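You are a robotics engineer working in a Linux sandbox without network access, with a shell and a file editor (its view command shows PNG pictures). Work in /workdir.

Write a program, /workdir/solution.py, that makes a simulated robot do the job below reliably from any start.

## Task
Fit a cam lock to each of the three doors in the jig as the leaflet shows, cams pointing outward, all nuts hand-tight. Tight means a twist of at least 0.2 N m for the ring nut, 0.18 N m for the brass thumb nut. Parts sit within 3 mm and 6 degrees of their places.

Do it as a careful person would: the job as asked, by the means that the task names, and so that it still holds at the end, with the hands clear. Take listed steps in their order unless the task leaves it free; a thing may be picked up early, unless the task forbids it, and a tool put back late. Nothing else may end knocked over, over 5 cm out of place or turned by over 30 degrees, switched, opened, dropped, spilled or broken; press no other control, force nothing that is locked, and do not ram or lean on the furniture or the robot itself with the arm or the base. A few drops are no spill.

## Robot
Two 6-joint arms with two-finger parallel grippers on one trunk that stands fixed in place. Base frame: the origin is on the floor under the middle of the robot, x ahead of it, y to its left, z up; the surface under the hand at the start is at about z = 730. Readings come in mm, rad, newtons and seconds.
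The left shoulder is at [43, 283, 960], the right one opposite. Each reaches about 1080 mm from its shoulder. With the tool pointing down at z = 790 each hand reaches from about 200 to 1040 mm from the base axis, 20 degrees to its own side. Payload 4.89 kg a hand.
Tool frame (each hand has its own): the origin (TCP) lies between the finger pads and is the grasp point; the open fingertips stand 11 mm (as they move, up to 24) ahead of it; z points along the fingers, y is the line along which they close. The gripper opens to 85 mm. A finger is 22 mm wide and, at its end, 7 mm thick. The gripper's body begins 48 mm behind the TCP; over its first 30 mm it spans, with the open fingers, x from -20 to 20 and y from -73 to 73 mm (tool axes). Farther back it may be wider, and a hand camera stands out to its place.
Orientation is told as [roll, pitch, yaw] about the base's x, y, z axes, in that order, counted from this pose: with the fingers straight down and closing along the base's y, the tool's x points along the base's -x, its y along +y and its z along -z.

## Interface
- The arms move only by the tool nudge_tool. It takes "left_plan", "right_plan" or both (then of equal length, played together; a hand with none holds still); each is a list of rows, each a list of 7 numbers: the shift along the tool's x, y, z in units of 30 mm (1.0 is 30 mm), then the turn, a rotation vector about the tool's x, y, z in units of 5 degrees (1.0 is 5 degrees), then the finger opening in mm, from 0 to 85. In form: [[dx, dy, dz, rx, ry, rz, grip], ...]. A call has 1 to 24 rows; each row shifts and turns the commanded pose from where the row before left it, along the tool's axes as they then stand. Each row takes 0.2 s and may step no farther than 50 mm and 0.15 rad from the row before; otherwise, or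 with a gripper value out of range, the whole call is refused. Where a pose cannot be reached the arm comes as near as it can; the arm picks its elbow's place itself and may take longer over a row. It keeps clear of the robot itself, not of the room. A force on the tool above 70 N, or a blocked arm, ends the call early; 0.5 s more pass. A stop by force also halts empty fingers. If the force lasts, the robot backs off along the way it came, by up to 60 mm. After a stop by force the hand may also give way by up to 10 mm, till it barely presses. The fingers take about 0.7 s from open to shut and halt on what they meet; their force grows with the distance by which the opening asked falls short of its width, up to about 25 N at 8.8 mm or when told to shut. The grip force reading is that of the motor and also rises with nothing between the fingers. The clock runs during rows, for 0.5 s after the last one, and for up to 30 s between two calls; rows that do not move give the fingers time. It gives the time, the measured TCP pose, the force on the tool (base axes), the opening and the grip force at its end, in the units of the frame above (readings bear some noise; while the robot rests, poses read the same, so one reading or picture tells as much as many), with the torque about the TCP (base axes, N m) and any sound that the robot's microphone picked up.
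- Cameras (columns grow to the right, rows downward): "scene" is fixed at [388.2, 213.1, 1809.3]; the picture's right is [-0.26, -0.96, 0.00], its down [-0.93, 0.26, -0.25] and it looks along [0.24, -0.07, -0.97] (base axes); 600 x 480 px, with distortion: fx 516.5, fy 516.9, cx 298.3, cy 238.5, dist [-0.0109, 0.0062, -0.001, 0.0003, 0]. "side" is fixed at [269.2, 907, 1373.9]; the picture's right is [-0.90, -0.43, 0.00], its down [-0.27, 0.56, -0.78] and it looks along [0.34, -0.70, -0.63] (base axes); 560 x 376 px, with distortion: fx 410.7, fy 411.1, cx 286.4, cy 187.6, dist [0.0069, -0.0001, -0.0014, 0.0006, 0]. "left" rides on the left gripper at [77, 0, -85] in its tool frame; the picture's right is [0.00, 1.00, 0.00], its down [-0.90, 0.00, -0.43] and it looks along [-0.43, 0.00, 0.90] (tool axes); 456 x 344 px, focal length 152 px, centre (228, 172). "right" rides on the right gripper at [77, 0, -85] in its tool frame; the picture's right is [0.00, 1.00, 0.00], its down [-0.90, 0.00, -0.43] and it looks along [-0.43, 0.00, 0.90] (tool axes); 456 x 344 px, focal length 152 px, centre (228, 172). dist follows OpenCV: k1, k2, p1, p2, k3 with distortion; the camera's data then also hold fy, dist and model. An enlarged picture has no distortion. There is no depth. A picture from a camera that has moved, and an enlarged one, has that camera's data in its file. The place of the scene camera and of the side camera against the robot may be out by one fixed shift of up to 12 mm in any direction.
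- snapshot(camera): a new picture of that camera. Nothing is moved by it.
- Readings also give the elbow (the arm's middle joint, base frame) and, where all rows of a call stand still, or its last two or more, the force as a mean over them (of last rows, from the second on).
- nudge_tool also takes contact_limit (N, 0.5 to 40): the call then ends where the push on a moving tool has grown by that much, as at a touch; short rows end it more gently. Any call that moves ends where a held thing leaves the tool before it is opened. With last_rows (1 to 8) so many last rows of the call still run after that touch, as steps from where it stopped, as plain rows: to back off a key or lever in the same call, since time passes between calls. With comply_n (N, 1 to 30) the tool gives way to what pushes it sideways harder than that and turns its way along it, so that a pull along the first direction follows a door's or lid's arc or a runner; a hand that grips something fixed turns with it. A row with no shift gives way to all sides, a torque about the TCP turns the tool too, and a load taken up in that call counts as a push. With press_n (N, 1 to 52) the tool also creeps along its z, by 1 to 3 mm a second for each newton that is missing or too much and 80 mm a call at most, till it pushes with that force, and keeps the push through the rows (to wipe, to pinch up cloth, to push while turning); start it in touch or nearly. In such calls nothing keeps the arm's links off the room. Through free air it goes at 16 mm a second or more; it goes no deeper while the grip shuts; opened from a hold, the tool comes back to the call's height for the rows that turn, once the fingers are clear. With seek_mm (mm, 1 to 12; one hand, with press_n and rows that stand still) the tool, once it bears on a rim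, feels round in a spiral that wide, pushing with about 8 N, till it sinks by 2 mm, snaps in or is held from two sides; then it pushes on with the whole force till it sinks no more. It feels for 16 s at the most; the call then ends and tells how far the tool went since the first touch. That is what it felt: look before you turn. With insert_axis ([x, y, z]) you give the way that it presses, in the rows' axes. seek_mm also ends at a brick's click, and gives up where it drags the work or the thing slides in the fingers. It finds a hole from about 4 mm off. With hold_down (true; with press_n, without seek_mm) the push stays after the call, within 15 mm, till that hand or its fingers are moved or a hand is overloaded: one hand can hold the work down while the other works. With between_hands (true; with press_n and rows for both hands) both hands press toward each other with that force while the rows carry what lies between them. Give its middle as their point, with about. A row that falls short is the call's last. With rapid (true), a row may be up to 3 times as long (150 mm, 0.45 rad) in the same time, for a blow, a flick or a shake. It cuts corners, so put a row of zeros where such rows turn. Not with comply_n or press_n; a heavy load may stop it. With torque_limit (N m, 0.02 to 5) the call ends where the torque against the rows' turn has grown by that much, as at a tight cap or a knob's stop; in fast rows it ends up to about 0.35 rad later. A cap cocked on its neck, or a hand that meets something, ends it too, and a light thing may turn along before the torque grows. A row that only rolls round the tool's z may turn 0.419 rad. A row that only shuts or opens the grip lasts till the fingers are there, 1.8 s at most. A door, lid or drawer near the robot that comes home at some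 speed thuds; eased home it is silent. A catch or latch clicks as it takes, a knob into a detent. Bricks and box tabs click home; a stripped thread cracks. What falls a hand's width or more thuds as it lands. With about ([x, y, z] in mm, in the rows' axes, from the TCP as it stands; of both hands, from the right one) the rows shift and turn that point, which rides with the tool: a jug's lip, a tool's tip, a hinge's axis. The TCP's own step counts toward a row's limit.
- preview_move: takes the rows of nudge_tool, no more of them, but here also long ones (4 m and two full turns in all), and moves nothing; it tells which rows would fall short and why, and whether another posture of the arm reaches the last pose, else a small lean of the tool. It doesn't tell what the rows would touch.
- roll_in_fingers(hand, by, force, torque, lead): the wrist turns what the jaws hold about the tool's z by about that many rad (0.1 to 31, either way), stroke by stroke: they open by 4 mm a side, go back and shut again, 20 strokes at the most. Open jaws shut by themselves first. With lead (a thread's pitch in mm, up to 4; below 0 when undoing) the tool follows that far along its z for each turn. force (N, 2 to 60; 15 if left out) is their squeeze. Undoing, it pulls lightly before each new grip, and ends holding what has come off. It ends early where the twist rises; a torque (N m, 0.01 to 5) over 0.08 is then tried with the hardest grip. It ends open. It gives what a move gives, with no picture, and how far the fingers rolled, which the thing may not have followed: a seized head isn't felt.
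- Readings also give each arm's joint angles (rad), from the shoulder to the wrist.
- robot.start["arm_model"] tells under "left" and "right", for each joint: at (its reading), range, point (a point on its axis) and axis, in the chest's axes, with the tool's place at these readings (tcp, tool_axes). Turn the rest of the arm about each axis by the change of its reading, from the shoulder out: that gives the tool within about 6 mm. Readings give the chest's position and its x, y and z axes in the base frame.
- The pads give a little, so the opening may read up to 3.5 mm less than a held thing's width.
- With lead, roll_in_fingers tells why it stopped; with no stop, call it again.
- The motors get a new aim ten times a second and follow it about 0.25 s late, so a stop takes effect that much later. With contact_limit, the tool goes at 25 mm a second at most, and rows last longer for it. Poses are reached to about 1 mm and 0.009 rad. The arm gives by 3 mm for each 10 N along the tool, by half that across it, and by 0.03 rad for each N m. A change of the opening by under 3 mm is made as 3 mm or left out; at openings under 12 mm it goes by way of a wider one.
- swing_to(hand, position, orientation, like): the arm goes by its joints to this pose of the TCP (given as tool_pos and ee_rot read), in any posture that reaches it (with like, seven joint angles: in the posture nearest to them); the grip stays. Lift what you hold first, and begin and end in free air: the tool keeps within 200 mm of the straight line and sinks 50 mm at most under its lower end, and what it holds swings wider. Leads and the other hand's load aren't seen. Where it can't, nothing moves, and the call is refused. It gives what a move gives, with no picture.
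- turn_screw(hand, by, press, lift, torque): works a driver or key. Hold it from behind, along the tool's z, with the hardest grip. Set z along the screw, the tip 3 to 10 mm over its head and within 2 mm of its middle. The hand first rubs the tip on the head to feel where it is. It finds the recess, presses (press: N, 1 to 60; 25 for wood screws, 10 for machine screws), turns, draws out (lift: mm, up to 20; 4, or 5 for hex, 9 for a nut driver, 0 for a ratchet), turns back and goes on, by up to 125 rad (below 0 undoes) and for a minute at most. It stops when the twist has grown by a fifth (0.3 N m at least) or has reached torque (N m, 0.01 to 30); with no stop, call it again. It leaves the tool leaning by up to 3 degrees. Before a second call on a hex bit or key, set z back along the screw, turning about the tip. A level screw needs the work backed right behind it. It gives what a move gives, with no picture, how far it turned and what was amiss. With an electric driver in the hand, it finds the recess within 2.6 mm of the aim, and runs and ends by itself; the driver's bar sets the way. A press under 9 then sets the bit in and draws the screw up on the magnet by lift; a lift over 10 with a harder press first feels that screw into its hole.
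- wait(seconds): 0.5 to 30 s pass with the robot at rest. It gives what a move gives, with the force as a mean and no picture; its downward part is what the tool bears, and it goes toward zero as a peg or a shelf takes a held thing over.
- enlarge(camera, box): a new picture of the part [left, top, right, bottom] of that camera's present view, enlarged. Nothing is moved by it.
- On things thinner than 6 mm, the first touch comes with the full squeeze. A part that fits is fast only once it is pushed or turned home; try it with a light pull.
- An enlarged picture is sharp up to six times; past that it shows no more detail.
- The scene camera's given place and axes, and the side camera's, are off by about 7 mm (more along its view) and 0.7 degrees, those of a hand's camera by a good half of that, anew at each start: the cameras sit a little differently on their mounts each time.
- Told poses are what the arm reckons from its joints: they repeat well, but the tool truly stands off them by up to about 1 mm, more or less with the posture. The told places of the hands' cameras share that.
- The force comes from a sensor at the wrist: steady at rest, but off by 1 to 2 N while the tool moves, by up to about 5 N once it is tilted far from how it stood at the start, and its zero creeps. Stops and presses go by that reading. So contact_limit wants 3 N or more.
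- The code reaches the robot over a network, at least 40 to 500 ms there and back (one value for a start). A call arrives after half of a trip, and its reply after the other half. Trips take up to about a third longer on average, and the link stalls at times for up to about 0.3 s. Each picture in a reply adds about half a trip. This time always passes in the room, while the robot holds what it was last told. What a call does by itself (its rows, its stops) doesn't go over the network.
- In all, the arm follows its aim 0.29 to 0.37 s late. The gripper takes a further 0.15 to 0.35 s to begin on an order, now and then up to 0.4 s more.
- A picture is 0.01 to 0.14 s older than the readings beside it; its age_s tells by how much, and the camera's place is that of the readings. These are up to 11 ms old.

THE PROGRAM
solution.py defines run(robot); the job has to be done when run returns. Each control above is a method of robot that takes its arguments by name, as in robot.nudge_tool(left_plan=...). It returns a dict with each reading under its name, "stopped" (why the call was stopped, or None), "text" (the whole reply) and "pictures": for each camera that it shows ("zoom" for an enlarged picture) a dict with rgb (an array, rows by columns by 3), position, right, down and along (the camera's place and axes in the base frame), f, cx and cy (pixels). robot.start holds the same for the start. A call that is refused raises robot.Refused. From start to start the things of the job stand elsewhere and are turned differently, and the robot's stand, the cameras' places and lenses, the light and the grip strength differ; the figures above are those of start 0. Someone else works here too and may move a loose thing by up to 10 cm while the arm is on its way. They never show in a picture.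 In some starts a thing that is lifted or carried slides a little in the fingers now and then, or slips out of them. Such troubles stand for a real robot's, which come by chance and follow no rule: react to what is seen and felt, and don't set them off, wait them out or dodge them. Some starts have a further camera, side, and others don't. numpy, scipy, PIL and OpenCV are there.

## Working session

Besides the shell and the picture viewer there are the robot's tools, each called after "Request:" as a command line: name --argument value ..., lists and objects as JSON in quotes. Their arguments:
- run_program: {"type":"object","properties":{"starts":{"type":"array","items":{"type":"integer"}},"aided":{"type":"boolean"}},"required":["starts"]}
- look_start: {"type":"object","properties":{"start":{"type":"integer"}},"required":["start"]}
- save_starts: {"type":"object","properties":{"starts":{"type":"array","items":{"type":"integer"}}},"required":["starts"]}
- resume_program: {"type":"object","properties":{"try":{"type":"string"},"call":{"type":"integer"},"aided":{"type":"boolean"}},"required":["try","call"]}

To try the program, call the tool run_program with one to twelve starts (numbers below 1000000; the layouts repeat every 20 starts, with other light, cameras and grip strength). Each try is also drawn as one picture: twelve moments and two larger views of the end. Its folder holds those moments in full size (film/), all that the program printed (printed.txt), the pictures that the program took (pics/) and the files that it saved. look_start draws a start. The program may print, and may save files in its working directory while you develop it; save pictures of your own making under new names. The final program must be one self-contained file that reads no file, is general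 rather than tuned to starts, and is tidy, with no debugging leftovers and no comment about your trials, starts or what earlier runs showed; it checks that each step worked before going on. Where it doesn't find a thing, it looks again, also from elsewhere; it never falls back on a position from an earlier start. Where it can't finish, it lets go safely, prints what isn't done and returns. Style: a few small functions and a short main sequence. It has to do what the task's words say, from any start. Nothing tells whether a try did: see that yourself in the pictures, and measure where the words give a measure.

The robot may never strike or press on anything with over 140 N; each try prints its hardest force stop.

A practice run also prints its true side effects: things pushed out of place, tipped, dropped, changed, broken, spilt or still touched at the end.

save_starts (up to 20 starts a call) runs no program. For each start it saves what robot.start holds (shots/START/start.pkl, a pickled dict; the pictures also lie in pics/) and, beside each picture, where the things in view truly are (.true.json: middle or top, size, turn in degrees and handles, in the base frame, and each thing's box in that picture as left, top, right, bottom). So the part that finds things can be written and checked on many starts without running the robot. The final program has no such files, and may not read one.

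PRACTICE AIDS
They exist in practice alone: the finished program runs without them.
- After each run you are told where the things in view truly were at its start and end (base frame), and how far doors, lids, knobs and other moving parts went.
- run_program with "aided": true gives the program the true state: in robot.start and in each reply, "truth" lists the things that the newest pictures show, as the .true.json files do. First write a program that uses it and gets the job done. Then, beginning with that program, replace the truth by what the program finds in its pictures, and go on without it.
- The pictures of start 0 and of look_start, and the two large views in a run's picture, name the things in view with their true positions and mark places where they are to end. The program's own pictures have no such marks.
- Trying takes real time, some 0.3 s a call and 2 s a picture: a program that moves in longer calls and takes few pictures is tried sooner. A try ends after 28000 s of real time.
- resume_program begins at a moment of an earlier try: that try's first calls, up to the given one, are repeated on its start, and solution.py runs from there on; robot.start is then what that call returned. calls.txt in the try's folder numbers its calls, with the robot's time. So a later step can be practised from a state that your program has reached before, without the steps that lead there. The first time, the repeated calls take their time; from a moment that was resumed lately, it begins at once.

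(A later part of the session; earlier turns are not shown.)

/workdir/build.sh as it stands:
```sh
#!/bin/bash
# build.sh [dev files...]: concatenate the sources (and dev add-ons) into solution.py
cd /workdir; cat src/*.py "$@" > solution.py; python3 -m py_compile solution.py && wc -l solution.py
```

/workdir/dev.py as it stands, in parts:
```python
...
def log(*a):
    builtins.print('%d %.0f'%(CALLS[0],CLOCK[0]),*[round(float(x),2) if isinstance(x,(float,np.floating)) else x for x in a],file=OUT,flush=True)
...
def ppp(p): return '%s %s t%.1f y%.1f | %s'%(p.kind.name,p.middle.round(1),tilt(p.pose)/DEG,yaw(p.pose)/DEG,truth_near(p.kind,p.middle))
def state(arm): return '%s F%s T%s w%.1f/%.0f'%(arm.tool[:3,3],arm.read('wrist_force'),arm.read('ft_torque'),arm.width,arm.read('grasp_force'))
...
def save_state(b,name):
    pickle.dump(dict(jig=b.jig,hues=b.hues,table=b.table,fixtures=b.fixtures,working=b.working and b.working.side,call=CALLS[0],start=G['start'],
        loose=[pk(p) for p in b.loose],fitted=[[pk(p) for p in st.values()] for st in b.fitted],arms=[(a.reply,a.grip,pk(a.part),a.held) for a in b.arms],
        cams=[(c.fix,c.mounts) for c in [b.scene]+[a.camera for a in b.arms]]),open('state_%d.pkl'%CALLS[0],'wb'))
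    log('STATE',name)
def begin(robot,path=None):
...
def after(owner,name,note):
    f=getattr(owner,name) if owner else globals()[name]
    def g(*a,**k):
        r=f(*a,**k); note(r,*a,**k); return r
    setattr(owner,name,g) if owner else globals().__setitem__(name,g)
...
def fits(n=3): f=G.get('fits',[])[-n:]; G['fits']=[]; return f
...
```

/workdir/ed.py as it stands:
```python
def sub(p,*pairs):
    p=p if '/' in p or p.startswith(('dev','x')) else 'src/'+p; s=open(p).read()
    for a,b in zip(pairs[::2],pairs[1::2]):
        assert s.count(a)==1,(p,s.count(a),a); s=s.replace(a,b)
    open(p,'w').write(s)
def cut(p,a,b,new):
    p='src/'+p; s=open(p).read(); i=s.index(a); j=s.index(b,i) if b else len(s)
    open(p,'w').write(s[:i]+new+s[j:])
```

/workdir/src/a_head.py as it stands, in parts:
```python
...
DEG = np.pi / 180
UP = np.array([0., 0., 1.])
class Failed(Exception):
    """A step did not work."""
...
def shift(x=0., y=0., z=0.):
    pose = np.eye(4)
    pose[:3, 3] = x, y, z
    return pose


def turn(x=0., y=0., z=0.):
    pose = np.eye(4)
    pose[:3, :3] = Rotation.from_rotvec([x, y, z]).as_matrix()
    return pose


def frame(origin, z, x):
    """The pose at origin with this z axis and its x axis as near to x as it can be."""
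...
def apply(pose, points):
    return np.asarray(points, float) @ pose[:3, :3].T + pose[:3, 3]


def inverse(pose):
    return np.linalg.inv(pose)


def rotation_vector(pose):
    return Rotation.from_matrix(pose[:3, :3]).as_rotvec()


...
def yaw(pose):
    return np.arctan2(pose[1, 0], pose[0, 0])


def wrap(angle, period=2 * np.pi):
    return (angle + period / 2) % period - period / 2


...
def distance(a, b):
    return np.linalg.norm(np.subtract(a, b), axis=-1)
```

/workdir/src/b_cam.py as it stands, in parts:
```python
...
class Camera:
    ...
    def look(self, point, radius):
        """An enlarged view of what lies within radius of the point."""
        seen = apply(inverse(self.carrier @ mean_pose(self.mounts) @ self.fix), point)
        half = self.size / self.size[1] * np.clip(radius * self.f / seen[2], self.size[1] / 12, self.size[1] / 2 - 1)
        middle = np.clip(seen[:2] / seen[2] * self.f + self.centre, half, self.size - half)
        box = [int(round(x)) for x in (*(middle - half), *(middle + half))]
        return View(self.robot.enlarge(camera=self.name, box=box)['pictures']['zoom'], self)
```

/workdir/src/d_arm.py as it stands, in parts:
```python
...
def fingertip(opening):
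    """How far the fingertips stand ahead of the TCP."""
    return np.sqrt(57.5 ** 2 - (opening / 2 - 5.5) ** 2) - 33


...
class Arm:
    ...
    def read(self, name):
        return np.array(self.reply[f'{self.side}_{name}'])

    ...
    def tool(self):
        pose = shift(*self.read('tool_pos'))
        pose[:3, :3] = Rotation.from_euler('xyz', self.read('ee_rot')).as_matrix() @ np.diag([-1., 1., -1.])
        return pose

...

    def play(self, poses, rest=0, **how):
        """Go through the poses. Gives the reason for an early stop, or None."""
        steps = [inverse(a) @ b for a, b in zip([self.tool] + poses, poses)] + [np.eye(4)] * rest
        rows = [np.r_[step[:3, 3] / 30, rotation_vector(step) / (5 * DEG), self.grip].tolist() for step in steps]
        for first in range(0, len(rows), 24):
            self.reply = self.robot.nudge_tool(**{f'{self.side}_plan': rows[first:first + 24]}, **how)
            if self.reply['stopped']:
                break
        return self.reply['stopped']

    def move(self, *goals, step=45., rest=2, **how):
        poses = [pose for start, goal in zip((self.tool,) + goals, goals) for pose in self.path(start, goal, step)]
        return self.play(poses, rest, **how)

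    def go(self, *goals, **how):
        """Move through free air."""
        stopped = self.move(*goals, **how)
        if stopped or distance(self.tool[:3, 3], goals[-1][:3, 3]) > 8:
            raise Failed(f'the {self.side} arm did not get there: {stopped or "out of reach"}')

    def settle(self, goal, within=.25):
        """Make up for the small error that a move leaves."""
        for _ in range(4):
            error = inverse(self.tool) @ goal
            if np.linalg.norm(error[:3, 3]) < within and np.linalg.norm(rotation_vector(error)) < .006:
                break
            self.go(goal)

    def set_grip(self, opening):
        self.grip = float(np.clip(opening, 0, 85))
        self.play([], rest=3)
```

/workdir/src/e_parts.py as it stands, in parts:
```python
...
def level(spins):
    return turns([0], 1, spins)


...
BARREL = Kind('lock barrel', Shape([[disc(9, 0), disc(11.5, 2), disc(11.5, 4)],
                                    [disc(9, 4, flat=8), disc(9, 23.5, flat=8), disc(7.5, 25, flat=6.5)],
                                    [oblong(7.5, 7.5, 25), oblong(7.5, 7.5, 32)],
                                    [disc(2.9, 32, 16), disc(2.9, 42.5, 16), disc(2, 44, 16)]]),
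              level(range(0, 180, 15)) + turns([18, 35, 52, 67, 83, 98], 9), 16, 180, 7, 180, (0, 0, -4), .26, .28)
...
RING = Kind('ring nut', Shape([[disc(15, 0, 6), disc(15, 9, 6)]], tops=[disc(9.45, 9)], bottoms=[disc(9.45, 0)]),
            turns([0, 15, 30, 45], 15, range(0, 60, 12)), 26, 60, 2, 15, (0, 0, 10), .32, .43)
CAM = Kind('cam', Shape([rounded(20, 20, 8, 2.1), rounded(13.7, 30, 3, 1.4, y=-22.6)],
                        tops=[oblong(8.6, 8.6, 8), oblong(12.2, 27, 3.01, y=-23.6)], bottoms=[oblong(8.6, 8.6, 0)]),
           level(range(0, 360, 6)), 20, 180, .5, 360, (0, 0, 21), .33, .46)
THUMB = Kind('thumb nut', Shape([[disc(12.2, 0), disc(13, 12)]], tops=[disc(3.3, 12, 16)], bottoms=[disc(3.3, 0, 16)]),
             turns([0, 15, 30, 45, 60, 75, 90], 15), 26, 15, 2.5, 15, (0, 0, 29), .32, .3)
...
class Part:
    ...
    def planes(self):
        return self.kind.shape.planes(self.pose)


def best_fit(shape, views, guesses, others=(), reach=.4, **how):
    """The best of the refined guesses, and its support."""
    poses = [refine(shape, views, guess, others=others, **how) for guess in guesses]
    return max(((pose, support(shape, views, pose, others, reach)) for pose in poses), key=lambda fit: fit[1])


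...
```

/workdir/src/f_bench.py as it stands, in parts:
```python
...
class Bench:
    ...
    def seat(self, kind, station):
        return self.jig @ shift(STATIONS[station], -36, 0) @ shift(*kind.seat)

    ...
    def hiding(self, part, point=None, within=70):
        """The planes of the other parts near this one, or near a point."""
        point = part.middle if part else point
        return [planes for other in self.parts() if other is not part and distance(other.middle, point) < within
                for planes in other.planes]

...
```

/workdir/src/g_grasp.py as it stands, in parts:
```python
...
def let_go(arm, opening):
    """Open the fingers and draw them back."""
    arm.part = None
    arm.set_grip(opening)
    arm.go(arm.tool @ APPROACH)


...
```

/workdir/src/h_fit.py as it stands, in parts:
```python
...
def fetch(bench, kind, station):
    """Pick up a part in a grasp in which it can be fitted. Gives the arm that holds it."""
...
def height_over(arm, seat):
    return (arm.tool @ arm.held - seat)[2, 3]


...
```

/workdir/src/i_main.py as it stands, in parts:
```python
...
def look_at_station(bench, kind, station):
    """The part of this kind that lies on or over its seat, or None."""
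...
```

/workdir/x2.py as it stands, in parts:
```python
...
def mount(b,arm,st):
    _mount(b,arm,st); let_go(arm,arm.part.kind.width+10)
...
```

```bash
cd /workdir; cut -c1-420 runs/016_start66/out.txt
```

```text
299 579 locate ring nut [576.8 -67.9 743.7] t0.6 y30.1 | true d[ 0.2 -0.1 -1.7] y-90.0 t0 [0.68]
299 579 plan left open 38 lean 0 slant 1 roll -33 tip [0. 0. 2.]
304 590 picked [575.6 -68.2 765. ] F[0.9 0.5 0.6] T[-0.07  0.08  0.  ] w26.0/29
308 596 seat [-0.55 -0.29  0.  ] y0.0 [-0.55 -0.29  0.  ] y0.0 [0.58]
310 599 hold [0.51 0.08 0.43] [-0.    0.36  0.01] [0.64, 0.65] w 26.0
315 611   > nudge_tool {'contact_limit': 4} ['stopped in row 21 (left hand): CONTACT']
315 611 mounted, gap 10.09 [573.2 235.4 796.1] F[0.9 0.9 0.5] T[-0.13  0.11  0.  ] w26.0/28
316 611 on [573.2 235.4 796.1] F[0.9 0.9 0.5] T[-0.13  0.11  0.  ] w26.0/28 [('door jig', [565.0, 201.0, 742.0], 166.0, 0), ('lock barr', [574.0, 236.0, 768.0], 165.0, 0), ('yellow pi', [564.0, 202.0, 756.0], 165.0, 0), ('ring nut', [574.0, 236.0, 774.0], -44.0, 0)]
316 611 STATE ring on
317 643   > roll_in_fingers {'hand': 'left', 'by': 8, 'lead': 1.5, 'torque': 0.05} ['fingers rolled: 7.994', 'strokes: 4']
318 643 rolled [573.  235.  794.5] F[0.4 0.8 0.4] T[-0.11  0.07 -0.01] w39.3/0 [('door jig', [565.0, 201.0, 742.0], 166.0, 0), ('lock barr', [574.0, 235.0, 768.0], 152.0, 0), ('yellow pi', [565.0, 201.0, 756.0], 165.0, 0), ('ring nut', [574.0, 235.0, 772.0], -142.0, 0)]
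319 676   > roll_in_fingers {'hand': 'left', 'by': 8, 'lead': 1.5, 'torque': 0.05} ['fingers rolled: 7.994', 'strokes: 4']
320 676 rolled [574.4 236.  793.3] F[0.2 0.1 0.3] T[-0.02  0.03 -0.01] w39.3/0 [('door jig', [565.0, 201.0, 742.0], 166.0, 0), ('lock barr', [574.0, 236.0, 768.0], 152.0, 1), ('yellow pi', [565.0, 202.0, 756.0], 165.0, 0), ('ring nut', [574.0, 236.0, 770.0], 120.0, 1)]
321 718   > roll_in_fingers {'hand': 'left', 'by': 8, 'lead': 1.5, 'torque': 0.05} ['fingers rolled: 7.994', 'strokes: 4']
322 718 rolled [574.1 236.3 792.1] F[ 0.6  0.  -0.3] T[0.   0.09 0.  ] w39.3/0 [('door jig', [565.0, 201.0, 742.0], 166.0, 0), ('lock barr', [575.0, 236.0, 768.0], 152.0, 0), ('yellow pi', [565.0, 202.0, 756.0], 165.0, 0), ('ring nut', [575.0, 236.0, 768.0], 22.0, 0)]
323 761   > roll_in_fingers {'hand': 'left', 'by': 8, 'lead': 1.5, 'torque': 0.05} ['fingers rolled: 7.994', 'strokes: 5']
324 761 rolled [574.  235.4 791.1] F[0.5 0.7 0. ] T[-0.11  0.08  0.  ] w39.3/0 [('door jig', [565.0, 201.0, 742.0], 166.0, 0), ('lock barr', [574.0, 236.0, 768.0], 152.0, 0), ('yellow pi', [565.0, 202.0, 756.0], 165.0, 0), ('ring nut', [574.0, 236.0, 766.0], -77.0, 0)]
324 761 STATE ring near
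325 770   > roll_in_fingers {'hand': 'left', 'by': 2, 'lead': 1.5, 'torque': 0.05} ['fingers rolled: 2.007', 'strokes: 2']
326 770 rolled [573.9 236.2 790.9] F[ 0.3  1.1 -0.5] T[-0.15  0.04 -0.01] w39.3/0 [('door jig', [565.0, 201.0, 742.0], 166.0, 0), ('lock barr', [574.0, 236.0, 768.0], 152.0, 0), ('yellow pi', [565.0, 202.0, 756.0], 165.0, 0), ('ring nut', [574.0, 236.0, 766.0], 169.0, 0)]
327 795   > roll_in_fingers {'hand': 'left', 'by': 2, 'lead': 1.5, 'torque': 0.05} ['fingers rolled: 2.007', 'strokes: 3']
328 795 rolled [574.1 235.8 790.9] F[ 0.2  0.2 -0.1] T[-0.02  0.03 -0.01] w39.3/0 [('door jig', [565.0, 201.0, 742.0], 166.0, 0), ('lock barr', [574.0, 236.0, 768.0], 152.0, 0), ('yellow pi', [565.0, 202.0, 756.0], 165.0, 0), ('ring nut', [574.0, 236.0, 765.0], 55.0, 0)]
329 820   > roll_in_fingers {'hand': 'left', 'by': 2, 'lead': 1.5, 'torque': 0.05} ['fingers rolled: 1.309', 'strokes: 3', 'stopped: the twist at the wrist rose to the torque asked for']
330 820 rolled [573.3 235.3 791.1] F[0.4 0.8 0.4] T[-0.11  0.05  0.01] w39.5/0 [('door jig', [565.0, 201.0, 742.0], 166.0, 0), ('lock barr', [573.0, 235.0, 768.0], 154.0, 0), ('yellow pi', [565.0, 201.0, 756.0], 166.0, 0), ('ring nut', [573.0, 235.0, 765.0], -54.0, 0)]
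330 820 STATE ring snug
331 837   > roll_in_fingers {'hand': 'left', 'by': 2, 'lead': 1.5, 'torque': 0.08} ['fingers rolled: 0.017', 'strokes: 1', 'stopped: the grip shut on nothing']
332 837 rolled [572.8 235.6 795.3] F[ 0.8  0.7 -0.1] T[-0.13  0.03 -0.05] w10.9/29 [('door jig', [565.0, 201.0, 742.0], 166.0, 0), ('lock barr', [573.0, 236.0, 768.0], 154.0, 0), ('yellow pi', [565.0, 202.0, 756.0], 167.0, 0), ('ring nut', [573.0, 236.0, 765.0], -58.0, 0)]
333 851   > roll_in_fingers {'hand': 'left', 'by': 2, 'lead': 1.5, 'torque': 0.12} ['fingers rolled: 0.489', 'strokes: 2', 'stopped: the twist at the wrist rose to the torque asked for']
334 851 rolled [573.2 235.  795.6] F[0.1 1.  0.1] T[-0.14  0.    0.  ] w16.9/0 [('door jig', [565.0, 201.0, 742.0], 166.0, 0), ('lock barr', [574.0, 235.0, 768.0], 154.0, 0), ('yellow pi', [565.0, 201.0, 756.0], 166.0, 0), ('ring nut', [574.0, 235.0, 765.0], -58.0, 0)]
335 870   > roll_in_fingers {'hand': 'left', 'by': 2, 'lead': 1.5, 'torque': 0.16} ['fingers rolled: 1.379', 'strokes: 2', 'stopped: the twist at the wrist rose to the torque asked for']
336 870 rolled [573.5 235.  795.6] F[0.2 0.1 0. ] T[-0.01  0.02 -0.01] w17.2/0 [('door jig', [565.0, 201.0, 742.0], 166.0, 0), ('lock barr', [575.0, 236.0, 768.0], 152.0, 0), ('yellow pi', [565.0, 202.0, 756.0], 165.0, 0), ('ring nut', [575.0, 236.0, 765.0], -60.0, 0)]
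337 919   > roll_in_fingers {'hand': 'left', 'by': 2, 'lead': 1.5, 'torque': 0.2} ['fingers rolled: 1.972', 'strokes: 6', 'stopped: it turns too hard, or the strokes slip, at about 0.14 N m']
338 919 rolled [572.9 236.2 795.9] F[ 0.2  0.8 -0.5] T[-0.11  0.03 -0.01] w14.8/0 [('door jig', [565.0, 201.0, 742.0], 166.0, 0), ('lock barr', [574.0, 235.0, 768.0], 151.0, 0), ('yellow pi', [565.0, 201.0, 756.0], 165.0, 0), ('ring nut', [574.0, 235.0, 765.0], -60.0, 0)]
339 936   > roll_in_fingers {'hand': 'left', 'by': 2, 'lead': 1.5, 'torque': 0.25} ['fingers rolled: 2.007', 'strokes: 3']
340 936 rolled [571.8 233.7 795.4] F[ 1.   0.7 -0.3] T[-0.09  0.14  0.  ] w17.2/0 [('door jig', [565.0, 201.0, 742.0], 166.0, 0), ('lock barr', [573.0, 235.0, 768.0], 153.0, 0), ('yellow pi', [565.0, 201.0, 756.0], 166.0, 0), ('ring nut', [573.0, 235.0, 765.0], -58.0, 0)]
341 967   > roll_in_fingers {'hand': 'left', 'by': 2, 'lead': 1.5, 'torque': 0.3} ['fingers rolled: 2.007', 'strokes: 4']
342 967 rolled [572.2 233.5 795.8] F[0.  0.6 0.1] T[-0.09  0.01 -0.01] w14.8/0 [('door jig', [565.0, 201.0, 742.0], 166.0, 0), ('lock barr', [573.0, 236.0, 768.0], 153.0, 0), ('yellow pi', [565.0, 201.0, 756.0], 166.0, 0), ('ring nut', [573.0, 236.0, 765.0], -58.0, 0)]
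```

```bash
cd /workdir && cat > x3.py <<'E'
THREADS={}
def yaws(b,st,tag):
    T=b.robot.snapshot(camera=b.working.side).get('truth') or []
    P=b.seat(BARREL,st)[:3,3]; arm=b.working
    T={t['name'].split()[-1] if 'nut' not in t['name'] else t['name'].split()[0]:t for t in T if distance(t['centre'][:2],P[:2])<45}
    log(tag,'ty%.1f'%(yaw(arm.tool)/DEG),state(arm),[(k,t['centre'][2],t['yaw']) for k,t in T.items() if k!='jig'])
    return T
def roll(b,st,**kw):
    arm=b.working; arm.reply=b.robot.roll_in_fingers(hand=arm.side,**kw); arm.grip=arm.width; yaws(b,st,'rolled'); return arm.reply['stopped']
def grip_at(b,st,z,ang,period,width,rollwant=0):
    arm=b.working; P=G['axis']
    poses=[shift(P[0],P[1],z+fingertip(width))@turn(z=(ang+k)*DEG)@frame(0*UP,-UP,np.array([0,1.,0])) for k in range(0,360,period)]
    pose=min(poses,key=lambda p:abs(arm.roll(p)-rollwant))
    arm.set_grip(width+14); 
    top=shift(z=max(arm.tool[2,3],pose[2,3])-pose[2,3])@pose
    arm.set_grip(42); arm.go(top); arm.settle(pose); arm.set_grip(width+8); arm.set_grip(0); return pose
def steps(b,st,deg,n,limit,tag):
    arm=b.working; t0=arm.read('ft_torque')[2]
    for k in range(n):
        arm.play([arm.tool@turn(z=deg*DEG)],rest=2); yaws(b,st,tag)
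        if abs(arm.read('ft_torque')[2]-t0)>limit: break
def run(robot):
    b=begin(robot,'/workdir/runs/016_start66/state_330.pkl')
    try:
        st=1; arm=b.working; G['axis']=arm.tool[:3,3]
        T=yaws(b,st,'start')
        grip_at(b,st,773,T['barrel']['yaw'],90,8); yaws(b,st,'square')
        steps(b,st,-3,6,.25,'back')
        arm.set_grip(42); T=yaws(b,st,'open')
        grip_at(b,st,763,T['ring']['yaw'],60,26); yaws(b,st,'nut')
        steps(b,st,3,20,.27,'tight')
        arm.set_grip(42); T=yaws(b,st,'open')
        grip_at(b,st,773,T['barrel']['yaw'],90,8); yaws(b,st,'square')
        steps(b,st,-3,6,.3,'back')
        arm.set_grip(42); T=yaws(b,st,'open')
    except Failed as e: log('FAILED',e)
    except Exception: log(traceback.format_exc())
E
./build.sh dev.py x3.py
```

```text
1295 solution.py
```

Request:
resume_program --try "016_start66" --call 330 --aided true

```text
start 66: the program ran to its end; ended at 907 s after 65 calls; force stops 0; side effects: none; picture: runs/017_start66/film.png
truly, at the start (base frame, mm): door jig middle [565.0, 201.0, 742.0], turned 166.0 degrees; lock barrel middle [508.0, -62.0, 760.0], turned 113.0 degrees; red pigeonhole door middle [622.0, 498.0, 752.0], turned -81.0 degrees; lock cam middle [646.0, -68.0, 749.0], turned -90.0 degrees; lock barrel middle [528.0, 13.0, 739.0], turned 176.0 degrees; yellow pigeonhole door middle [636.0, 411.0, 752.0], turned -81.0 degrees; lock cam middle [646.0, -130.0, 749.0], turned -90.0 degrees; lock barrel middle [768.0, -178.0, 738.0], turned -5.0 degrees; blue pigeonhole door middle [607.0, 584.0, 752.0], turned -81.0 degrees; lock cam middle [646.0, -192.0, 749.0], turned -90.0 degrees; ring nut middle [577.0, -68.0, 742.0], turned -90.0 degrees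; brass thumb nut middle [504.0, -14.0, 736.0], turned 52.0 degrees; ring nut middle [577.0, -130.0, 742.0], turned -90.0 degrees; brass thumb nut middle [520.0, -116.0, 744.0], turned 84.0 degrees; ring nut middle [675.0, -228.0, 742.0], turned -89.0 degrees; brass thumb nut middle [582.0, -236.0, 741.0], turned -103.0 degrees
truly, at the end (base frame, mm): door jig middle [565.0, 201.0, 742.0], turned 166.0 degrees; lock barrel middle [671.0, 212.0, 768.0], turned 164.0 degrees; red pigeonhole door middle [661.0, 177.0, 756.0], turned 166.0 degrees; lock cam middle [646.0, -68.0, 749.0], turned -90.0 degrees; lock barrel middle [573.0, 236.0, 768.0], turned 158.0 degrees; yellow pigeonhole door middle [565.0, 201.0, 756.0], turned 167.0 degrees; lock cam middle [646.0, -130.0, 749.0], turned -90.0 degrees; lock barrel middle [477.0, 261.0, 768.0], turned -14.0 degrees; blue pigeonhole door middle [468.0, 226.0, 756.0], turned 166.0 degrees; lock cam middle [646.0, -192.0, 749.0], turned -90.0 degrees; ring nut middle [573.0, 236.0, 765.0], turned -55.0 degrees; brass thumb nut middle [504.0, -14.0, 736.0], turned 52.0 degrees; ring nut middle [577.0, -130.0, 742.0], turned -90.0 degrees; brass thumb nut middle [520.0, -116.0, 744.0], turned 84.0 degrees; ring nut middle [675.0, -228.0, 742.0], turned -89.0 degrees; brass thumb nut middle [582.0, -236.0, 741.0], turned -103.0 degrees
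```

```bash
cd /workdir; cut -c1-420 runs/017_start66/out.txt; head -3 runs/016_start66/calls.txt; tail -3 runs/016_start66/calls.txt
```

```text
331 0 start ty96.2 [573.3 235.3 791.1] F[0.4 0.8 0.4] T[-0.11  0.05  0.01] w39.5/0 [('barrel', 768.0, 154.0), ('door', 756.0, 166.0), ('ring', 765.0, -54.0)]
341 838 square ty154.0 [572.7 235.3 797.6] F[0.  0.4 0. ] T[-0.08  0.01 -0.01] w8.1/29 [('barrel', 768.0, 154.0), ('door', 756.0, 166.0), ('ring', 765.0, -54.0)]
343 840 back ty156.7 [572.3 235.2 797.6] F[-0.8  0.2 -0.8] T[-0.06  0.09 -0.17] w8.3/29 [('barrel', 768.0, 154.0), ('door', 756.0, 167.0), ('ring', 765.0, -54.0)]
345 842 back ty159.6 [572.3 235.1 797.6] F[-1.   1.2  0.4] T[-0.03  0.08 -0.24] w8.3/29 [('barrel', 768.0, 155.0), ('door', 756.0, 167.0), ('ring', 765.0, -54.0)]
347 844 back ty162.5 [572.4 235.1 797.6] F[ 0.8  0.7 -0.4] T[-0.14  0.03 -0.2 ] w8.8/29 [('barrel', 768.0, 155.0), ('door', 756.0, 167.0), ('ring', 765.0, -54.0)]
349 846 back ty165.5 [572.3 235.1 797.6] F[0.7 1.2 0.2] T[-0.15  0.08 -0.22] w9.1/28 [('barrel', 768.0, 156.0), ('door', 756.0, 167.0), ('ring', 765.0, -54.0)]
351 848 back ty168.4 [572.4 235.  797.6] F[0.3 0.9 0. ] T[-0.12  0.03 -0.22] w9.6/29 [('barrel', 768.0, 156.0), ('door', 756.0, 167.0), ('ring', 765.0, -53.0)]
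353 850 back ty171.8 [572.4 235.  797.6] F[ 0.1  0.9 -0.6] T[-0.1  -0.01 -0.19] w9.6/29 [('barrel', 768.0, 156.0), ('door', 756.0, 167.0), ('ring', 765.0, -53.0)]
355 853 open ty171.9 [572.4 234.9 797.6] F[ 0.1  1.3 -0.8] T[-0.19  0.   -0.01] w42.4/0 [('barrel', 768.0, 157.0), ('door', 756.0, 166.0), ('ring', 765.0, -53.0)]
365 868 nut ty157.1 [573.9 235.2 787. ] F[0.  1.  0.1] T[-0.14 -0.01  0.  ] w26.0/29 [('barrel', 768.0, 156.0), ('door', 756.0, 166.0), ('ring', 765.0, -53.0)]
367 870 tight ty154.3 [574.6 234.7 787.2] F[ 2.2 -0.3 -0.3] T[-0.22 -0.05  0.24] w26.0/29 [('barrel', 768.0, 155.0), ('door', 756.0, 165.0), ('ring', 765.0, -55.0)]
369 872 tight ty151.7 [574.7 234.9 787.2] F[ 2.8 -1.1  0.3] T[-0.2  -0.08  0.32] w26.0/29 [('barrel', 768.0, 154.0), ('door', 756.0, 165.0), ('ring', 765.0, -58.0)]
371 874 open ty151.2 [573.9 235.8 787.3] F[0.3 0.6 0. ] T[-0.1   0.03  0.  ] w42.4/0 [('barrel', 768.0, 155.0), ('door', 756.0, 165.0), ('ring', 765.0, -58.0)]
381 891 square ty154.8 [573.7 235.5 797.3] F[-0.2 -0.1 -0.7] T[ 0.   -0.03 -0.02] w8.1/29 [('barrel', 768.0, 154.0), ('door', 756.0, 165.0), ('ring', 765.0, -58.0)]
383 893 back ty157.9 [573.2 235.4 797.3] F[-1.   0.2  0. ] T[-0.01  0.19 -0.17] w8.3/29 [('barrel', 768.0, 156.0), ('door', 756.0, 166.0), ('ring', 765.0, -56.0)]
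385 895 back ty160.5 [573.3 235.3 797.3] F[-1.5  0.   0. ] T[-0.01  0.09 -0.24] w8.3/28 [('barrel', 768.0, 157.0), ('door', 756.0, 167.0), ('ring', 765.0, -56.0)]
387 897 back ty163.6 [573.5 235.5 797.3] F[ 0.5  1.7 -0.5] T[-0.13  0.01 -0.24] w8.8/29 [('barrel', 768.0, 157.0), ('door', 756.0, 167.0), ('ring', 765.0, -55.0)]
389 899 back ty166.4 [573.5 235.5 797.3] F[ 0.6  0.8 -0.3] T[-0.09  0.07 -0.22] w9.1/29 [('barrel', 768.0, 157.0), ('door', 756.0, 167.0), ('ring', 765.0, -55.0)]
391 901 back ty169.7 [573.5 235.4 797.3] F[0.6 0.6 0.3] T[-0.06  0.04 -0.21] w9.6/29 [('barrel', 768.0, 157.0), ('door', 756.0, 167.0), ('ring', 765.0, -55.0)]
393 903 back ty172.4 [573.5 235.4 797.3] F[0.4 0.9 0.4] T[-0.07  0.01 -0.22] w9.6/28 [('barrel', 768.0, 158.0), ('door', 756.0, 167.0), ('ring', 765.0, -55.0)]
395 906 open ty173.0 [573.5 235.4 797.3] F[0.2 0.6 0.2] T[-0.08  0.01 -0.01] w42.4/0 [('barrel', 768.0, 158.0), ('door', 756.0, 167.0), ('ring', 765.0, -55.0)]
1 3.3 s nudge_tool
2 7.5 s nudge_tool
3 7.8 s enlarge
340 936.5 s snapshot
341 967.4 s roll_in_fingers
342 967.7 s snapshot
```

```bash
cd /workdir && python3 - <<'E'
s=open('x3.py').read()
i=s.index('def run(')
s=s[:i]+'''
def until(b,st,deg,n,tag,done,**how):
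    arm=b.working
    for k in range(n):
        arm.play([arm.tool@turn(z=deg*DEG)],rest=2,**how); T=yaws(b,st,tag)
        if done(T,arm.read('ft_torque')[2]): break
def run(robot):
    b=begin(robot,'/workdir/runs/016_start66/state_330.pkl')
    try:
        st=1; arm=b.working; G['axis']=arm.tool[:3,3]
        T=yaws(b,st,'start')
        grip_at(b,st,763,T['ring']['yaw'],60,26); yaws(b,st,'nut')
        until(b,st,-3,20,'undo',lambda T,t:wrap(T['barrel']['yaw']-166,360)>=2)
        until(b,st,3,20,'tight',lambda T,t:t>.2)
        until(b,st,-3,20,'undo',lambda T,t:wrap(T['barrel']['yaw']-166,360)>=2)
        arm.play([],rest=8,press_n=12); yaws(b,st,'press')
        until(b,st,3,20,'tightP',lambda T,t:t>.28,press_n=12)
        arm.set_grip(42); T=yaws(b,st,'open')
    except Failed as e: log('FAILED',e)
    except Exception: log(traceback.format_exc())
'''
open('x3.py','w').write(s)
E
./build.sh dev.py x3.py
```

```text
1299 solution.py
```

Request:
resume_program --try "016_start66" --call 330 --aided true

```text
start 66: the program ran to its end; ended at 923 s after 95 calls; force stops 0; side effects: none; picture: runs/018_start66/film.png
truly, at the start (base frame, mm): door jig middle [565.0, 201.0, 742.0], turned 166.0 degrees; lock barrel middle [508.0, -62.0, 760.0], turned 113.0 degrees; red pigeonhole door middle [622.0, 498.0, 752.0], turned -81.0 degrees; lock cam middle [646.0, -68.0, 749.0], turned -90.0 degrees; lock barrel middle [528.0, 13.0, 739.0], turned 176.0 degrees; yellow pigeonhole door middle [636.0, 411.0, 752.0], turned -81.0 degrees; lock cam middle [646.0, -130.0, 749.0], turned -90.0 degrees; lock barrel middle [768.0, -178.0, 738.0], turned -5.0 degrees; blue pigeonhole door middle [607.0, 584.0, 752.0], turned -81.0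 degrees; lock cam middle [646.0, -192.0, 749.0], turned -90.0 degrees; ring nut middle [577.0, -68.0, 742.0], turned -90.0 degrees; brass thumb nut middle [504.0, -14.0, 736.0], turned 52.0 degrees; ring nut middle [577.0, -130.0, 742.0], turned -90.0 degrees; brass thumb nut middle [520.0, -116.0, 744.0], turned 84.0 degrees; ring nut middle [675.0, -228.0, 742.0], turned -89.0 degrees; brass thumb nut middle [582.0, -236.0, 741.0], turned -103.0 degrees
truly, at the end (base frame, mm): door jig middle [565.0, 201.0, 742.0], turned 166.0 degrees; lock barrel middle [671.0, 212.0, 768.0], turned 164.0 degrees; red pigeonhole door middle [661.0, 177.0, 756.0], turned 166.0 degrees; lock cam middle [646.0, -68.0, 749.0], turned -90.0 degrees; lock barrel middle [575.0, 235.0, 768.0], turned 166.0 degrees; yellow pigeonhole door middle [565.0, 201.0, 756.0], turned 165.0 degrees; lock cam middle [646.0, -130.0, 749.0], turned -90.0 degrees; lock barrel middle [477.0, 261.0, 768.0], turned -14.0 degrees; blue pigeonhole door middle [468.0, 226.0, 756.0], turned 166.0 degrees; lock cam middle [646.0, -192.0, 749.0], turned -90.0 degrees; ring nut middle [575.0, 235.0, 765.0], turned -46.0 degrees; brass thumb nut middle [504.0, -14.0, 736.0], turned 52.0 degrees; ring nut middle [577.0, -130.0, 742.0], turned -90.0 degrees; brass thumb nut middle [520.0, -116.0, 744.0], turned 84.0 degrees; ring nut middle [675.0, -228.0, 742.0], turned -89.0 degrees; brass thumb nut middle [582.0, -236.0, 741.0], turned -103.0 degrees
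```

```bash
cd /workdir; cut -c1-220 runs/018_start66/out.txt
```

```text
331 0 start ty96.2 [573.3 235.3 791.1] F[0.4 0.8 0.4] T[-0.11  0.05  0.01] w39.5/0 [('barrel', 768.0, 154.0), ('door', 756.0, 166.0), ('ring', 765.0, -54.0)]
341 837 nut ty156.4 [573.4 234.9 786.8] F[0.4 0.7 0. ] T[-0.01  0.02  0.  ] w26.0/29 [('barrel', 768.0, 154.0), ('door', 756.0, 166.0), ('ring', 765.0, -54.0)]
343 839 undo ty159.1 [573.4 234.9 786.8] F[ 0.8  1.7 -0.1] T[-0.2  0.1 -0.1] w26.0/29 [('barrel', 768.0, 154.0), ('door', 756.0, 167.0), ('ring', 765.0, -51.0)]
345 841 undo ty162.2 [573.4 234.9 786.8] F[ 0.1  0.2 -0.4] T[-0.01  0.01 -0.03] w26.0/29 [('barrel', 768.0, 154.0), ('door', 756.0, 166.0), ('ring', 765.0, -48.0)]
347 843 undo ty165.4 [573.4 235.  786.7] F[-0.1  1.8 -0.5] T[-0.09  0.01  0.  ] w26.0/29 [('barrel', 768.0, 159.0), ('door', 756.0, 166.0), ('ring', 765.0, -44.0)]
349 845 undo ty168.2 [573.3 235.  786.7] F[0.7 0.4 0. ] T[-0.02  0.1  -0.03] w26.0/28 [('barrel', 768.0, 159.0), ('door', 756.0, 166.0), ('ring', 765.0, -41.0)]
351 847 undo ty171.3 [573.3 235.  786.7] F[-0.1  0.5 -0.2] T[-0.04  0.01 -0.02] w26.0/29 [('barrel', 768.0, 160.0), ('door', 756.0, 166.0), ('ring', 765.0, -38.0)]
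353 849 undo ty174.3 [573.3 235.1 786.7] F[ 0.1  0.5 -0.2] T[-0.04  0.01  0.  ] w26.0/28 [('barrel', 768.0, 161.0), ('door', 756.0, 166.0), ('ring', 765.0, -35.0)]
355 851 undo ty177.2 [573.2 235.1 786.7] F[ 0.   0.3 -0.4] T[0.   0.   0.01] w26.0/29 [('barrel', 768.0, 163.0), ('door', 756.0, 166.0), ('ring', 765.0, -32.0)]
357 853 undo ty-179.9 [573.2 235.1 786.7] F[ 0.4  0.8 -0.1] T[-0.09  0.06 -0.01] w26.0/29 [('barrel', 768.0, 166.0), ('door', 756.0, 166.0), ('ring', 765.0, -29.0)]
359 855 undo ty-176.9 [573.2 235.1 786.7] F[ 0.4  0.3 -0.4] T[-0.05  0.09 -0.01] w26.0/29 [('barrel', 768.0, 169.0), ('door', 756.0, 166.0), ('ring', 765.0, -26.0)]
361 857 tight ty-179.7 [573.3 235.1 786.7] F[-0.2  0.9 -0.2] T[-0.1 -0.1  0. ] w26.0/29 [('barrel', 768.0, 166.0), ('door', 756.0, 165.0), ('ring', 765.0, -29.0)]
363 859 tight ty177.2 [573.3 235.1 786.7] F[0.9 0.6 0. ] T[-0.09  0.05  0.  ] w26.0/28 [('barrel', 768.0, 163.0), ('door', 756.0, 165.0), ('ring', 765.0, -32.0)]
365 861 tight ty174.5 [573.4 235.1 786.7] F[ 0.4  0.4 -0.3] T[-0.07 -0.01 -0.02] w26.0/29 [('barrel', 768.0, 160.0), ('door', 756.0, 165.0), ('ring', 765.0, -35.0)]
367 863 tight ty171.3 [573.4 235.  786.7] F[ 0.4  0.5 -0.1] T[-0.09  0.01  0.  ] w26.0/29 [('barrel', 768.0, 157.0), ('door', 756.0, 165.0), ('ring', 765.0, -38.0)]
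369 865 tight ty168.3 [573.5 235.  786.7] F[-0.2  0.2 -0.4] T[-0.03 -0.04  0.  ] w26.0/29 [('barrel', 768.0, 154.0), ('door', 756.0, 165.0), ('ring', 765.0, -41.0)]
371 867 tight ty165.3 [573.6 234.9 786.7] F[ 0.7  1.2 -0.1] T[-0.17  0.08  0.02] w26.0/30 [('barrel', 768.0, 153.0), ('door', 756.0, 165.0), ('ring', 765.0, -44.0)]
373 869 tight ty162.4 [573.7 235.  786.6] F[ 1.   0.4 -0.1] T[0.   0.06 0.03] w26.0/29 [('barrel', 768.0, 149.0), ('door', 756.0, 165.0), ('ring', 765.0, -48.0)]
375 871 tight ty159.3 [573.8 235.1 786.6] F[-0.3  1.4 -0.5] T[-0.12 -0.04  0.04] w26.0/29 [('barrel', 768.0, 149.0), ('door', 756.0, 165.0), ('ring', 765.0, -51.0)]
377 873 tight ty156.5 [573.8 235.1 786.6] F[ 0.3  0.7 -0.7] T[-0.07  0.05  0.06] w26.0/29 [('barrel', 768.0, 149.0), ('door', 756.0, 165.0), ('ring', 765.0, -54.0)]
379 875 tight ty153.5 [573.8 235.1 786.6] F[0.3 0.5 0.1] T[-0.05  0.04  0.13] w26.0/29 [('barrel', 768.0, 149.0), ('door', 756.0, 165.0), ('ring', 765.0, -57.0)]
381 877 tight ty150.6 [573.9 235.1 786.6] F[ 0.9  1.  -0.1] T[-0.14  0.1   0.2 ] w26.0/29 [('barrel', 768.0, 149.0), ('door', 756.0, 165.0), ('ring', 765.0, -59.0)]
383 879 tight ty148.1 [573.9 235.2 786.5] F[0.1 0.8 0.8] T[-0.11 -0.01  0.28] w26.0/29 [('barrel', 768.0, 149.0), ('door', 756.0, 165.0), ('ring', 765.0, -62.0)]
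385 881 undo ty149.9 [573.5 235.2 786.7] F[-1.4  1.1 -0.2] T[-0.05  0.11 -0.21] w26.0/28 [('barrel', 768.0, 150.0), ('door', 756.0, 166.0), ('ring', 765.0, -60.0)]
387 883 undo ty152.8 [573.3 235.2 786.7] F[-1.1  0.5 -0.5] T[ 0.03  0.   -0.15] w26.0/29 [('barrel', 768.0, 151.0), ('door', 756.0, 166.0), ('ring', 765.0, -57.0)]
389 885 undo ty156.1 [573.1 235.3 786.7] F[ 0.   1.1 -0.3] T[-0.1   0.06 -0.08] w26.0/29 [('barrel', 768.0, 151.0), ('door', 756.0, 166.0), ('ring', 765.0, -54.0)]
391 887 undo ty159.2 [573.7 235.  786.6] F[ 0.1  0.3 -0.2] T[ 0.   -0.01 -0.02] w26.0/29 [('barrel', 768.0, 151.0), ('door', 756.0, 166.0), ('ring', 765.0, -51.0)]
393 889 undo ty162.3 [573.6 235.  786.6] F[-0.3  0.5  0.1] T[-0.06 -0.02  0.  ] w26.0/28 [('barrel', 768.0, 152.0), ('door', 756.0, 166.0), ('ring', 765.0, -48.0)]
395 891 undo ty165.2 [573.6 234.9 786.6] F[ 0.3  0.6 -0.2] T[-0.09  0.05 -0.02] w26.0/28 [('barrel', 768.0, 153.0), ('door', 756.0, 166.0), ('ring', 765.0, -45.0)]
397 893 undo ty168.3 [573.5 234.8 786.6] F[-0.4  0.6 -0.6] T[-0.08 -0.06 -0.02] w26.0/29 [('barrel', 768.0, 155.0), ('door', 756.0, 166.0), ('ring', 765.0, -42.0)]
399 895 undo ty171.4 [573.5 234.9 786.6] F[-0.3  0.6  0.2] T[-0.05 -0.04 -0.02] w26.0/29 [('barrel', 768.0, 157.0), ('door', 756.0, 166.0), ('ring', 765.0, -39.0)]
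401 897 undo ty174.2 [573.4 235.  786.6] F[0.5 0.5 0. ] T[-0.04  0.1  -0.01] w26.0/29 [('barrel', 768.0, 159.0), ('door', 756.0, 166.0), ('ring', 765.0, -36.0)]
403 899 undo ty177.4 [573.4 235.  786.6] F[ 0.1  0.9 -0.7] T[-0.08  0.03 -0.01] w26.0/29 [('barrel', 768.0, 162.0), ('door', 756.0, 166.0), ('ring', 765.0, -33.0)]
405 901 undo ty-179.9 [573.4 235.  786.6] F[ 0.6  0.8 -0.8] T[-0.09  0.11 -0.01] w26.0/29 [('barrel', 768.0, 165.0), ('door', 756.0, 166.0), ('ring', 765.0, -30.0)]
407 903 undo ty-176.8 [573.4 235.  786.6] F[ 0.1  0.3 -0.3] T[-0.03  0.03 -0.01] w26.0/29 [('barrel', 768.0, 168.0), ('door', 756.0, 166.0), ('ring', 765.0, -27.0)]
409 906 press ty-176.8 [573.6 234.9 786.5] F[-2.7  1.1 12.2] T[-0.05  0.06 -0.01] w26.0/29 [('barrel', 768.0, 168.0), ('door', 756.0, 166.0), ('ring', 765.0, -27.0)]
411 908 tightP ty-179.6 [573.8 234.8 786.6] F[-2.7  2.  12.4] T[-0.12  0.11 -0.01] w26.0/29 [('barrel', 768.0, 168.0), ('door', 756.0, 166.0), ('ring', 764.0, -30.0)]
413 910 tightP ty177.3 [573.9 234.8 786.6] F[-3.7  1.3 12.5] T[-0.14  0.07  0.02] w26.0/28 [('barrel', 768.0, 168.0), ('door', 756.0, 166.0), ('ring', 764.0, -33.0)]
415 911 tightP ty174.6 [573.9 234.8 786.5] F[-2.9  1.4 12.7] T[-0.04  0.18  0.02] w26.0/28 [('barrel', 768.0, 167.0), ('door', 756.0, 166.0), ('ring', 764.0, -35.0)]
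417 913 tightP ty171.5 [573.9 234.9 786.5] F[-3.1  1.9 12.2] T[-0.14  0.16  0.08] w26.0/29 [('barrel', 768.0, 166.0), ('door', 756.0, 165.0), ('ring', 764.0, -39.0)]
419 915 tightP ty168.7 [574.  234.9 786.5] F[-3.1  1.  12.5] T[-0.05  0.15  0.18] w26.0/29 [('barrel', 768.0, 166.0), ('door', 756.0, 165.0), ('ring', 764.0, -41.0)]
421 917 tightP ty166.0 [573.9 234.9 786.4] F[ 0.5  0.7 11.2] T[0.   0.08 0.24] w26.0/29 [('barrel', 768.0, 166.0), ('door', 756.0, 165.0), ('ring', 764.0, -43.0)]
423 919 tightP ty162.9 [574.2 235.  786.3] F[-2.5  0.8 12.6] T[-0.06  0.11  0.31] w26.0/30 [('barrel', 768.0, 166.0), ('door', 756.0, 165.0), ('ring', 764.0, -46.0)]
425 922 open ty162.9 [574.1 235.1 786.3] F[0.4 0.4 0.3] T[-0.06  0.05 -0.01] w42.4/0 [('barrel', 768.0, 166.0), ('door', 756.0, 165.0), ('ring', 765.0, -46.0)]
```

```bash
cd /workdir
cat > src/h_nuts.py <<'E'


# ---------------------------------------------------------------- nuts

@dataclass
class Thread:
    pitch: float
    length: float       # from where the nut takes to its seat
    torque: float       # to which it is tightened


THREADS = {RING: Thread(1.5, 9, .4), THUMB: Thread(1., 11, .32)}
BARREL_LEAD = 2.5 * DEG     # the thumb nut drags the cam clockwise by its play on the barrel


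def twist(arm):
    return float(arm.read('ft_torque')[2])


def regrip(arm, kind, centre, roll):
    """Open the fingers, turn them back by whole flats to just above this roll, and shut them with the TCP at centre."""
    arm.set_grip(kind.width + 12)
    arm.spin(-((arm.roll(arm.tool) - roll) // (kind.period * DEG)) * kind.period * DEG)
    arm.go(frame(centre, -UP, arm.tool[:3, 0]), rest=1)
    idle = twist(arm)
    arm.set_grip(0)
    if not -2 < arm.width - kind.width < 4.5:
        raise Failed(f'the fingers did not close on the {kind.name}')
    return idle


def run_down(arm, kind, end):
    """Turn the gripped nut, stroke by stroke, till it meets its seat, with the TCP at end."""
    thread = THREADS[kind]
    left = min(arm.tool[2, 3] - end[2], thread.length)
    while left > -3:
        angle = min(160 * DEG - arm.roll(arm.tool), 300 * DEG)
        fast = left - thread.pitch * angle / (2 * np.pi) > .3
        if arm.spin(angle, .41 if fast else .22, press_n=5, torque_limit=.1):
            break
        left -= thread.pitch * angle / (2 * np.pi)
        regrip(arm, kind, end + max(left, 0) * UP, -165 * DEG)
    else:
        raise Failed(f'the {kind.name} does not take')


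def barrel_error(bench, arm, station):
    """By how much the barrel in the gripped ring nut stands anticlockwise of where it should."""
    seat, ring = (bench.seat(kind, station) for kind in (BARREL, RING))
    barrel = bench.fitted[station][BARREL]
    views = [arm.camera.look(apply(seat, 30 * UP), 20)]
    others = bench.hiding(barrel) + RING.shape.planes(frame(ring[:3, 3], UP, arm.tool[:3, 1]))
    guesses = [frame(barrel.pose[:3, 3], UP, seat[:3, 0]) @ spin for spin in level(range(-16, 17, 8))]
    barrel.pose, _ = best_fit(BARREL.shape, views, guesses, others, spread=(1, 1, .3, .003, .003, .1),
                              reaches=(2, 1.5, 1, .7, .5, .4, .3))
    return wrap(yaw(barrel.pose) - yaw(seat), np.pi) - BARREL_LEAD


def straighten_barrel(bench, arm, station):
    """Loosen the gripped ring nut, which then takes the barrel along, and turn the barrel straight."""
    arm.spin(-25 * DEG, .1, rest=2)
    for _ in range(6):
        error = barrel_error(bench, arm, station)
        if abs(error) < 1.2 * DEG:
            break
        arm.spin(error, .1, rest=2)


def tighten(arm, kind, idle):
    """Tighten the gripped nut. The push keeps the barrel from turning with it."""
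    torque = THREADS[kind].torque
    arm.play([], rest=6, press_n=15)
    arm.spin(50 * DEG, 2.2 * DEG, press_n=15, torque_limit=torque / 2)
    for _ in range(14):
        if twist(arm) - idle > torque:
            return
        arm.spin(2 * DEG, rest=2, press_n=15)
    raise Failed(f'the {kind.name} does not get tight')


def screw_down(bench, kind, station):
    arm, seat = bench.working, bench.seat(kind, station)
    end = np.r_[arm.tool[:2, 3], seat[2, 3] + kind.tips + fingertip(kind.width)]
    arm.part = None
    run_down(arm, kind, end)
    idle = regrip(arm, kind, end, -60 * DEG)
    if kind is RING:
        straighten_barrel(bench, arm, station)
    tighten(arm, kind, idle)
    let_go(arm, kind.width + 14)
E
python3 - <<'E'
from ed import *
sub('d_arm.py','''    def play(self, poses, rest=0, **how):
        """Go through the poses. Gives the reason for an early stop, or None."""
        steps = [inverse(a) @ b for a, b in zip([self.tool] + poses, poses)] + [np.eye(4)] * rest
        rows = [np.r_[step[:3, 3] / 30, rotation_vector(step) / (5 * DEG), self.grip].tolist() for step in steps]
''','''    def play(self, steps, rest=0, **how):
        """Make these steps, each in the tool's own axes. Gives the reason for an early stop, or None."""
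        rows = [np.r_[step[:3, 3] / 30, rotation_vector(step) / (5 * DEG), self.grip].tolist()
                for step in steps + [np.eye(4)] * rest]
''','''        return self.play(poses, rest, **how)
''','''        return self.play([inverse(a) @ b for a, b in zip([self.tool] + poses, poses)], rest, **how)

    def spin(self, angle, step=.41, **how):
        """Turn about the tool's axis, clockwise as the wrist sees it."""
        count = int(abs(angle) / step) + 1
        return self.play([turn(z=angle / count)] * count, **how)
''')
E
cat > x3.py <<'E'
def yaws(b,st,tag):
    T=b.robot.snapshot(camera=b.working.side).get('truth') or []
    P=b.seat(BARREL,st)[:3,3]; arm=b.working
    T={t['name'].split()[-1] if 'nut' not in t['name'] else t['name'].split()[0]:t for t in T if distance(t['centre'][:2],P[:2])<45}
    log(tag,'ty%.1f'%(yaw(arm.tool)/DEG),state(arm),[(k,t['centre'][2],t['yaw'])+((t['tilt'],) if t['tilt'] else ()) for k,t in T.items() if k!='jig'])
    return T
def grip_at(b,st,z,ang,period,width,rollwant=0):
    arm=b.working; P=G['axis']
    poses=[shift(P[0],P[1],z+fingertip(width))@turn(z=(ang+k)*DEG)@frame(0*UP,-UP,np.array([0,1.,0])) for k in range(0,360,period)]
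    pose=min(poses,key=lambda p:abs(arm.roll(p)-rollwant))
    top=shift(z=max(arm.tool[2,3],pose[2,3])-pose[2,3])@pose
    arm.set_grip(42); arm.go(top); arm.settle(pose); arm.set_grip(0); return pose
after(Arm,'spin',lambda r,arm,angle,*a,**k:yaws(G['bench'],G['st'],'spin %.0f'%(angle/DEG)) if arm.grip==0 else 0)
after(None,'barrel_error',lambda r,b,arm,st:log('barrel',ppp(b.fitted[st][BARREL]),'err',r/DEG,fits(1)))
def run(robot):
    b=begin(robot,'/workdir/runs/016_start66/state_330.pkl')
    try:
        G['st']=st=1; arm=b.working; G['axis']=arm.tool[:3,3]
        T=yaws(b,st,'start')
        grip_at(b,st,763,T['ring']['yaw'],60,26); yaws(b,st,'nut')
        screw_down(b,RING,st); yaws(b,st,'ring done')
        b.fitted[st][RING]=look_at_station(b,RING,st); save_state(b,'ring')
        arm=fetch(b,CAM,st); gap=mount(b,arm,st); yaws(b,st,'cam')
        if gap>2.5:
            arm.play([],rest=4,press_n=8,seek_mm=2); yaws(b,st,'seek'); log(height_over(arm,b.seat(CAM,st)))
        for a in (-3,-3,-3,3,3,3,3,3,3,-3,-3,-3): arm.spin(a*DEG,rest=2)
        let_go(arm,32); b.fitted[st][CAM]=look_at_station(b,CAM,st); save_state(b,'cam')
        arm=fetch(b,THUMB,st); gap=mount(b,arm,st); yaws(b,st,'thumb'); save_state(b,'thumb on')
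        screw_down(b,THUMB,st); yaws(b,st,'thumb done')
        b.fitted[st][THUMB]=look_at_station(b,THUMB,st); save_state(b,'thumb')
    except Failed as e: log('FAILED',e)
    except Exception: log(traceback.format_exc())
E
grep -n "\.play(" src/*.py; ./build.sh dev.py x3.py
```

```text
src/d_arm.py:126:        return self.play([inverse(a) @ b for a, b in zip([self.tool] + poses, poses)], rest, **how)
src/d_arm.py:131:        return self.play([turn(z=angle / count)] * count, **how)
src/d_arm.py:149:        self.play([], rest=3)
src/h_nuts.py:72:    arm.play([], rest=6, press_n=15)
1385 solution.py
```

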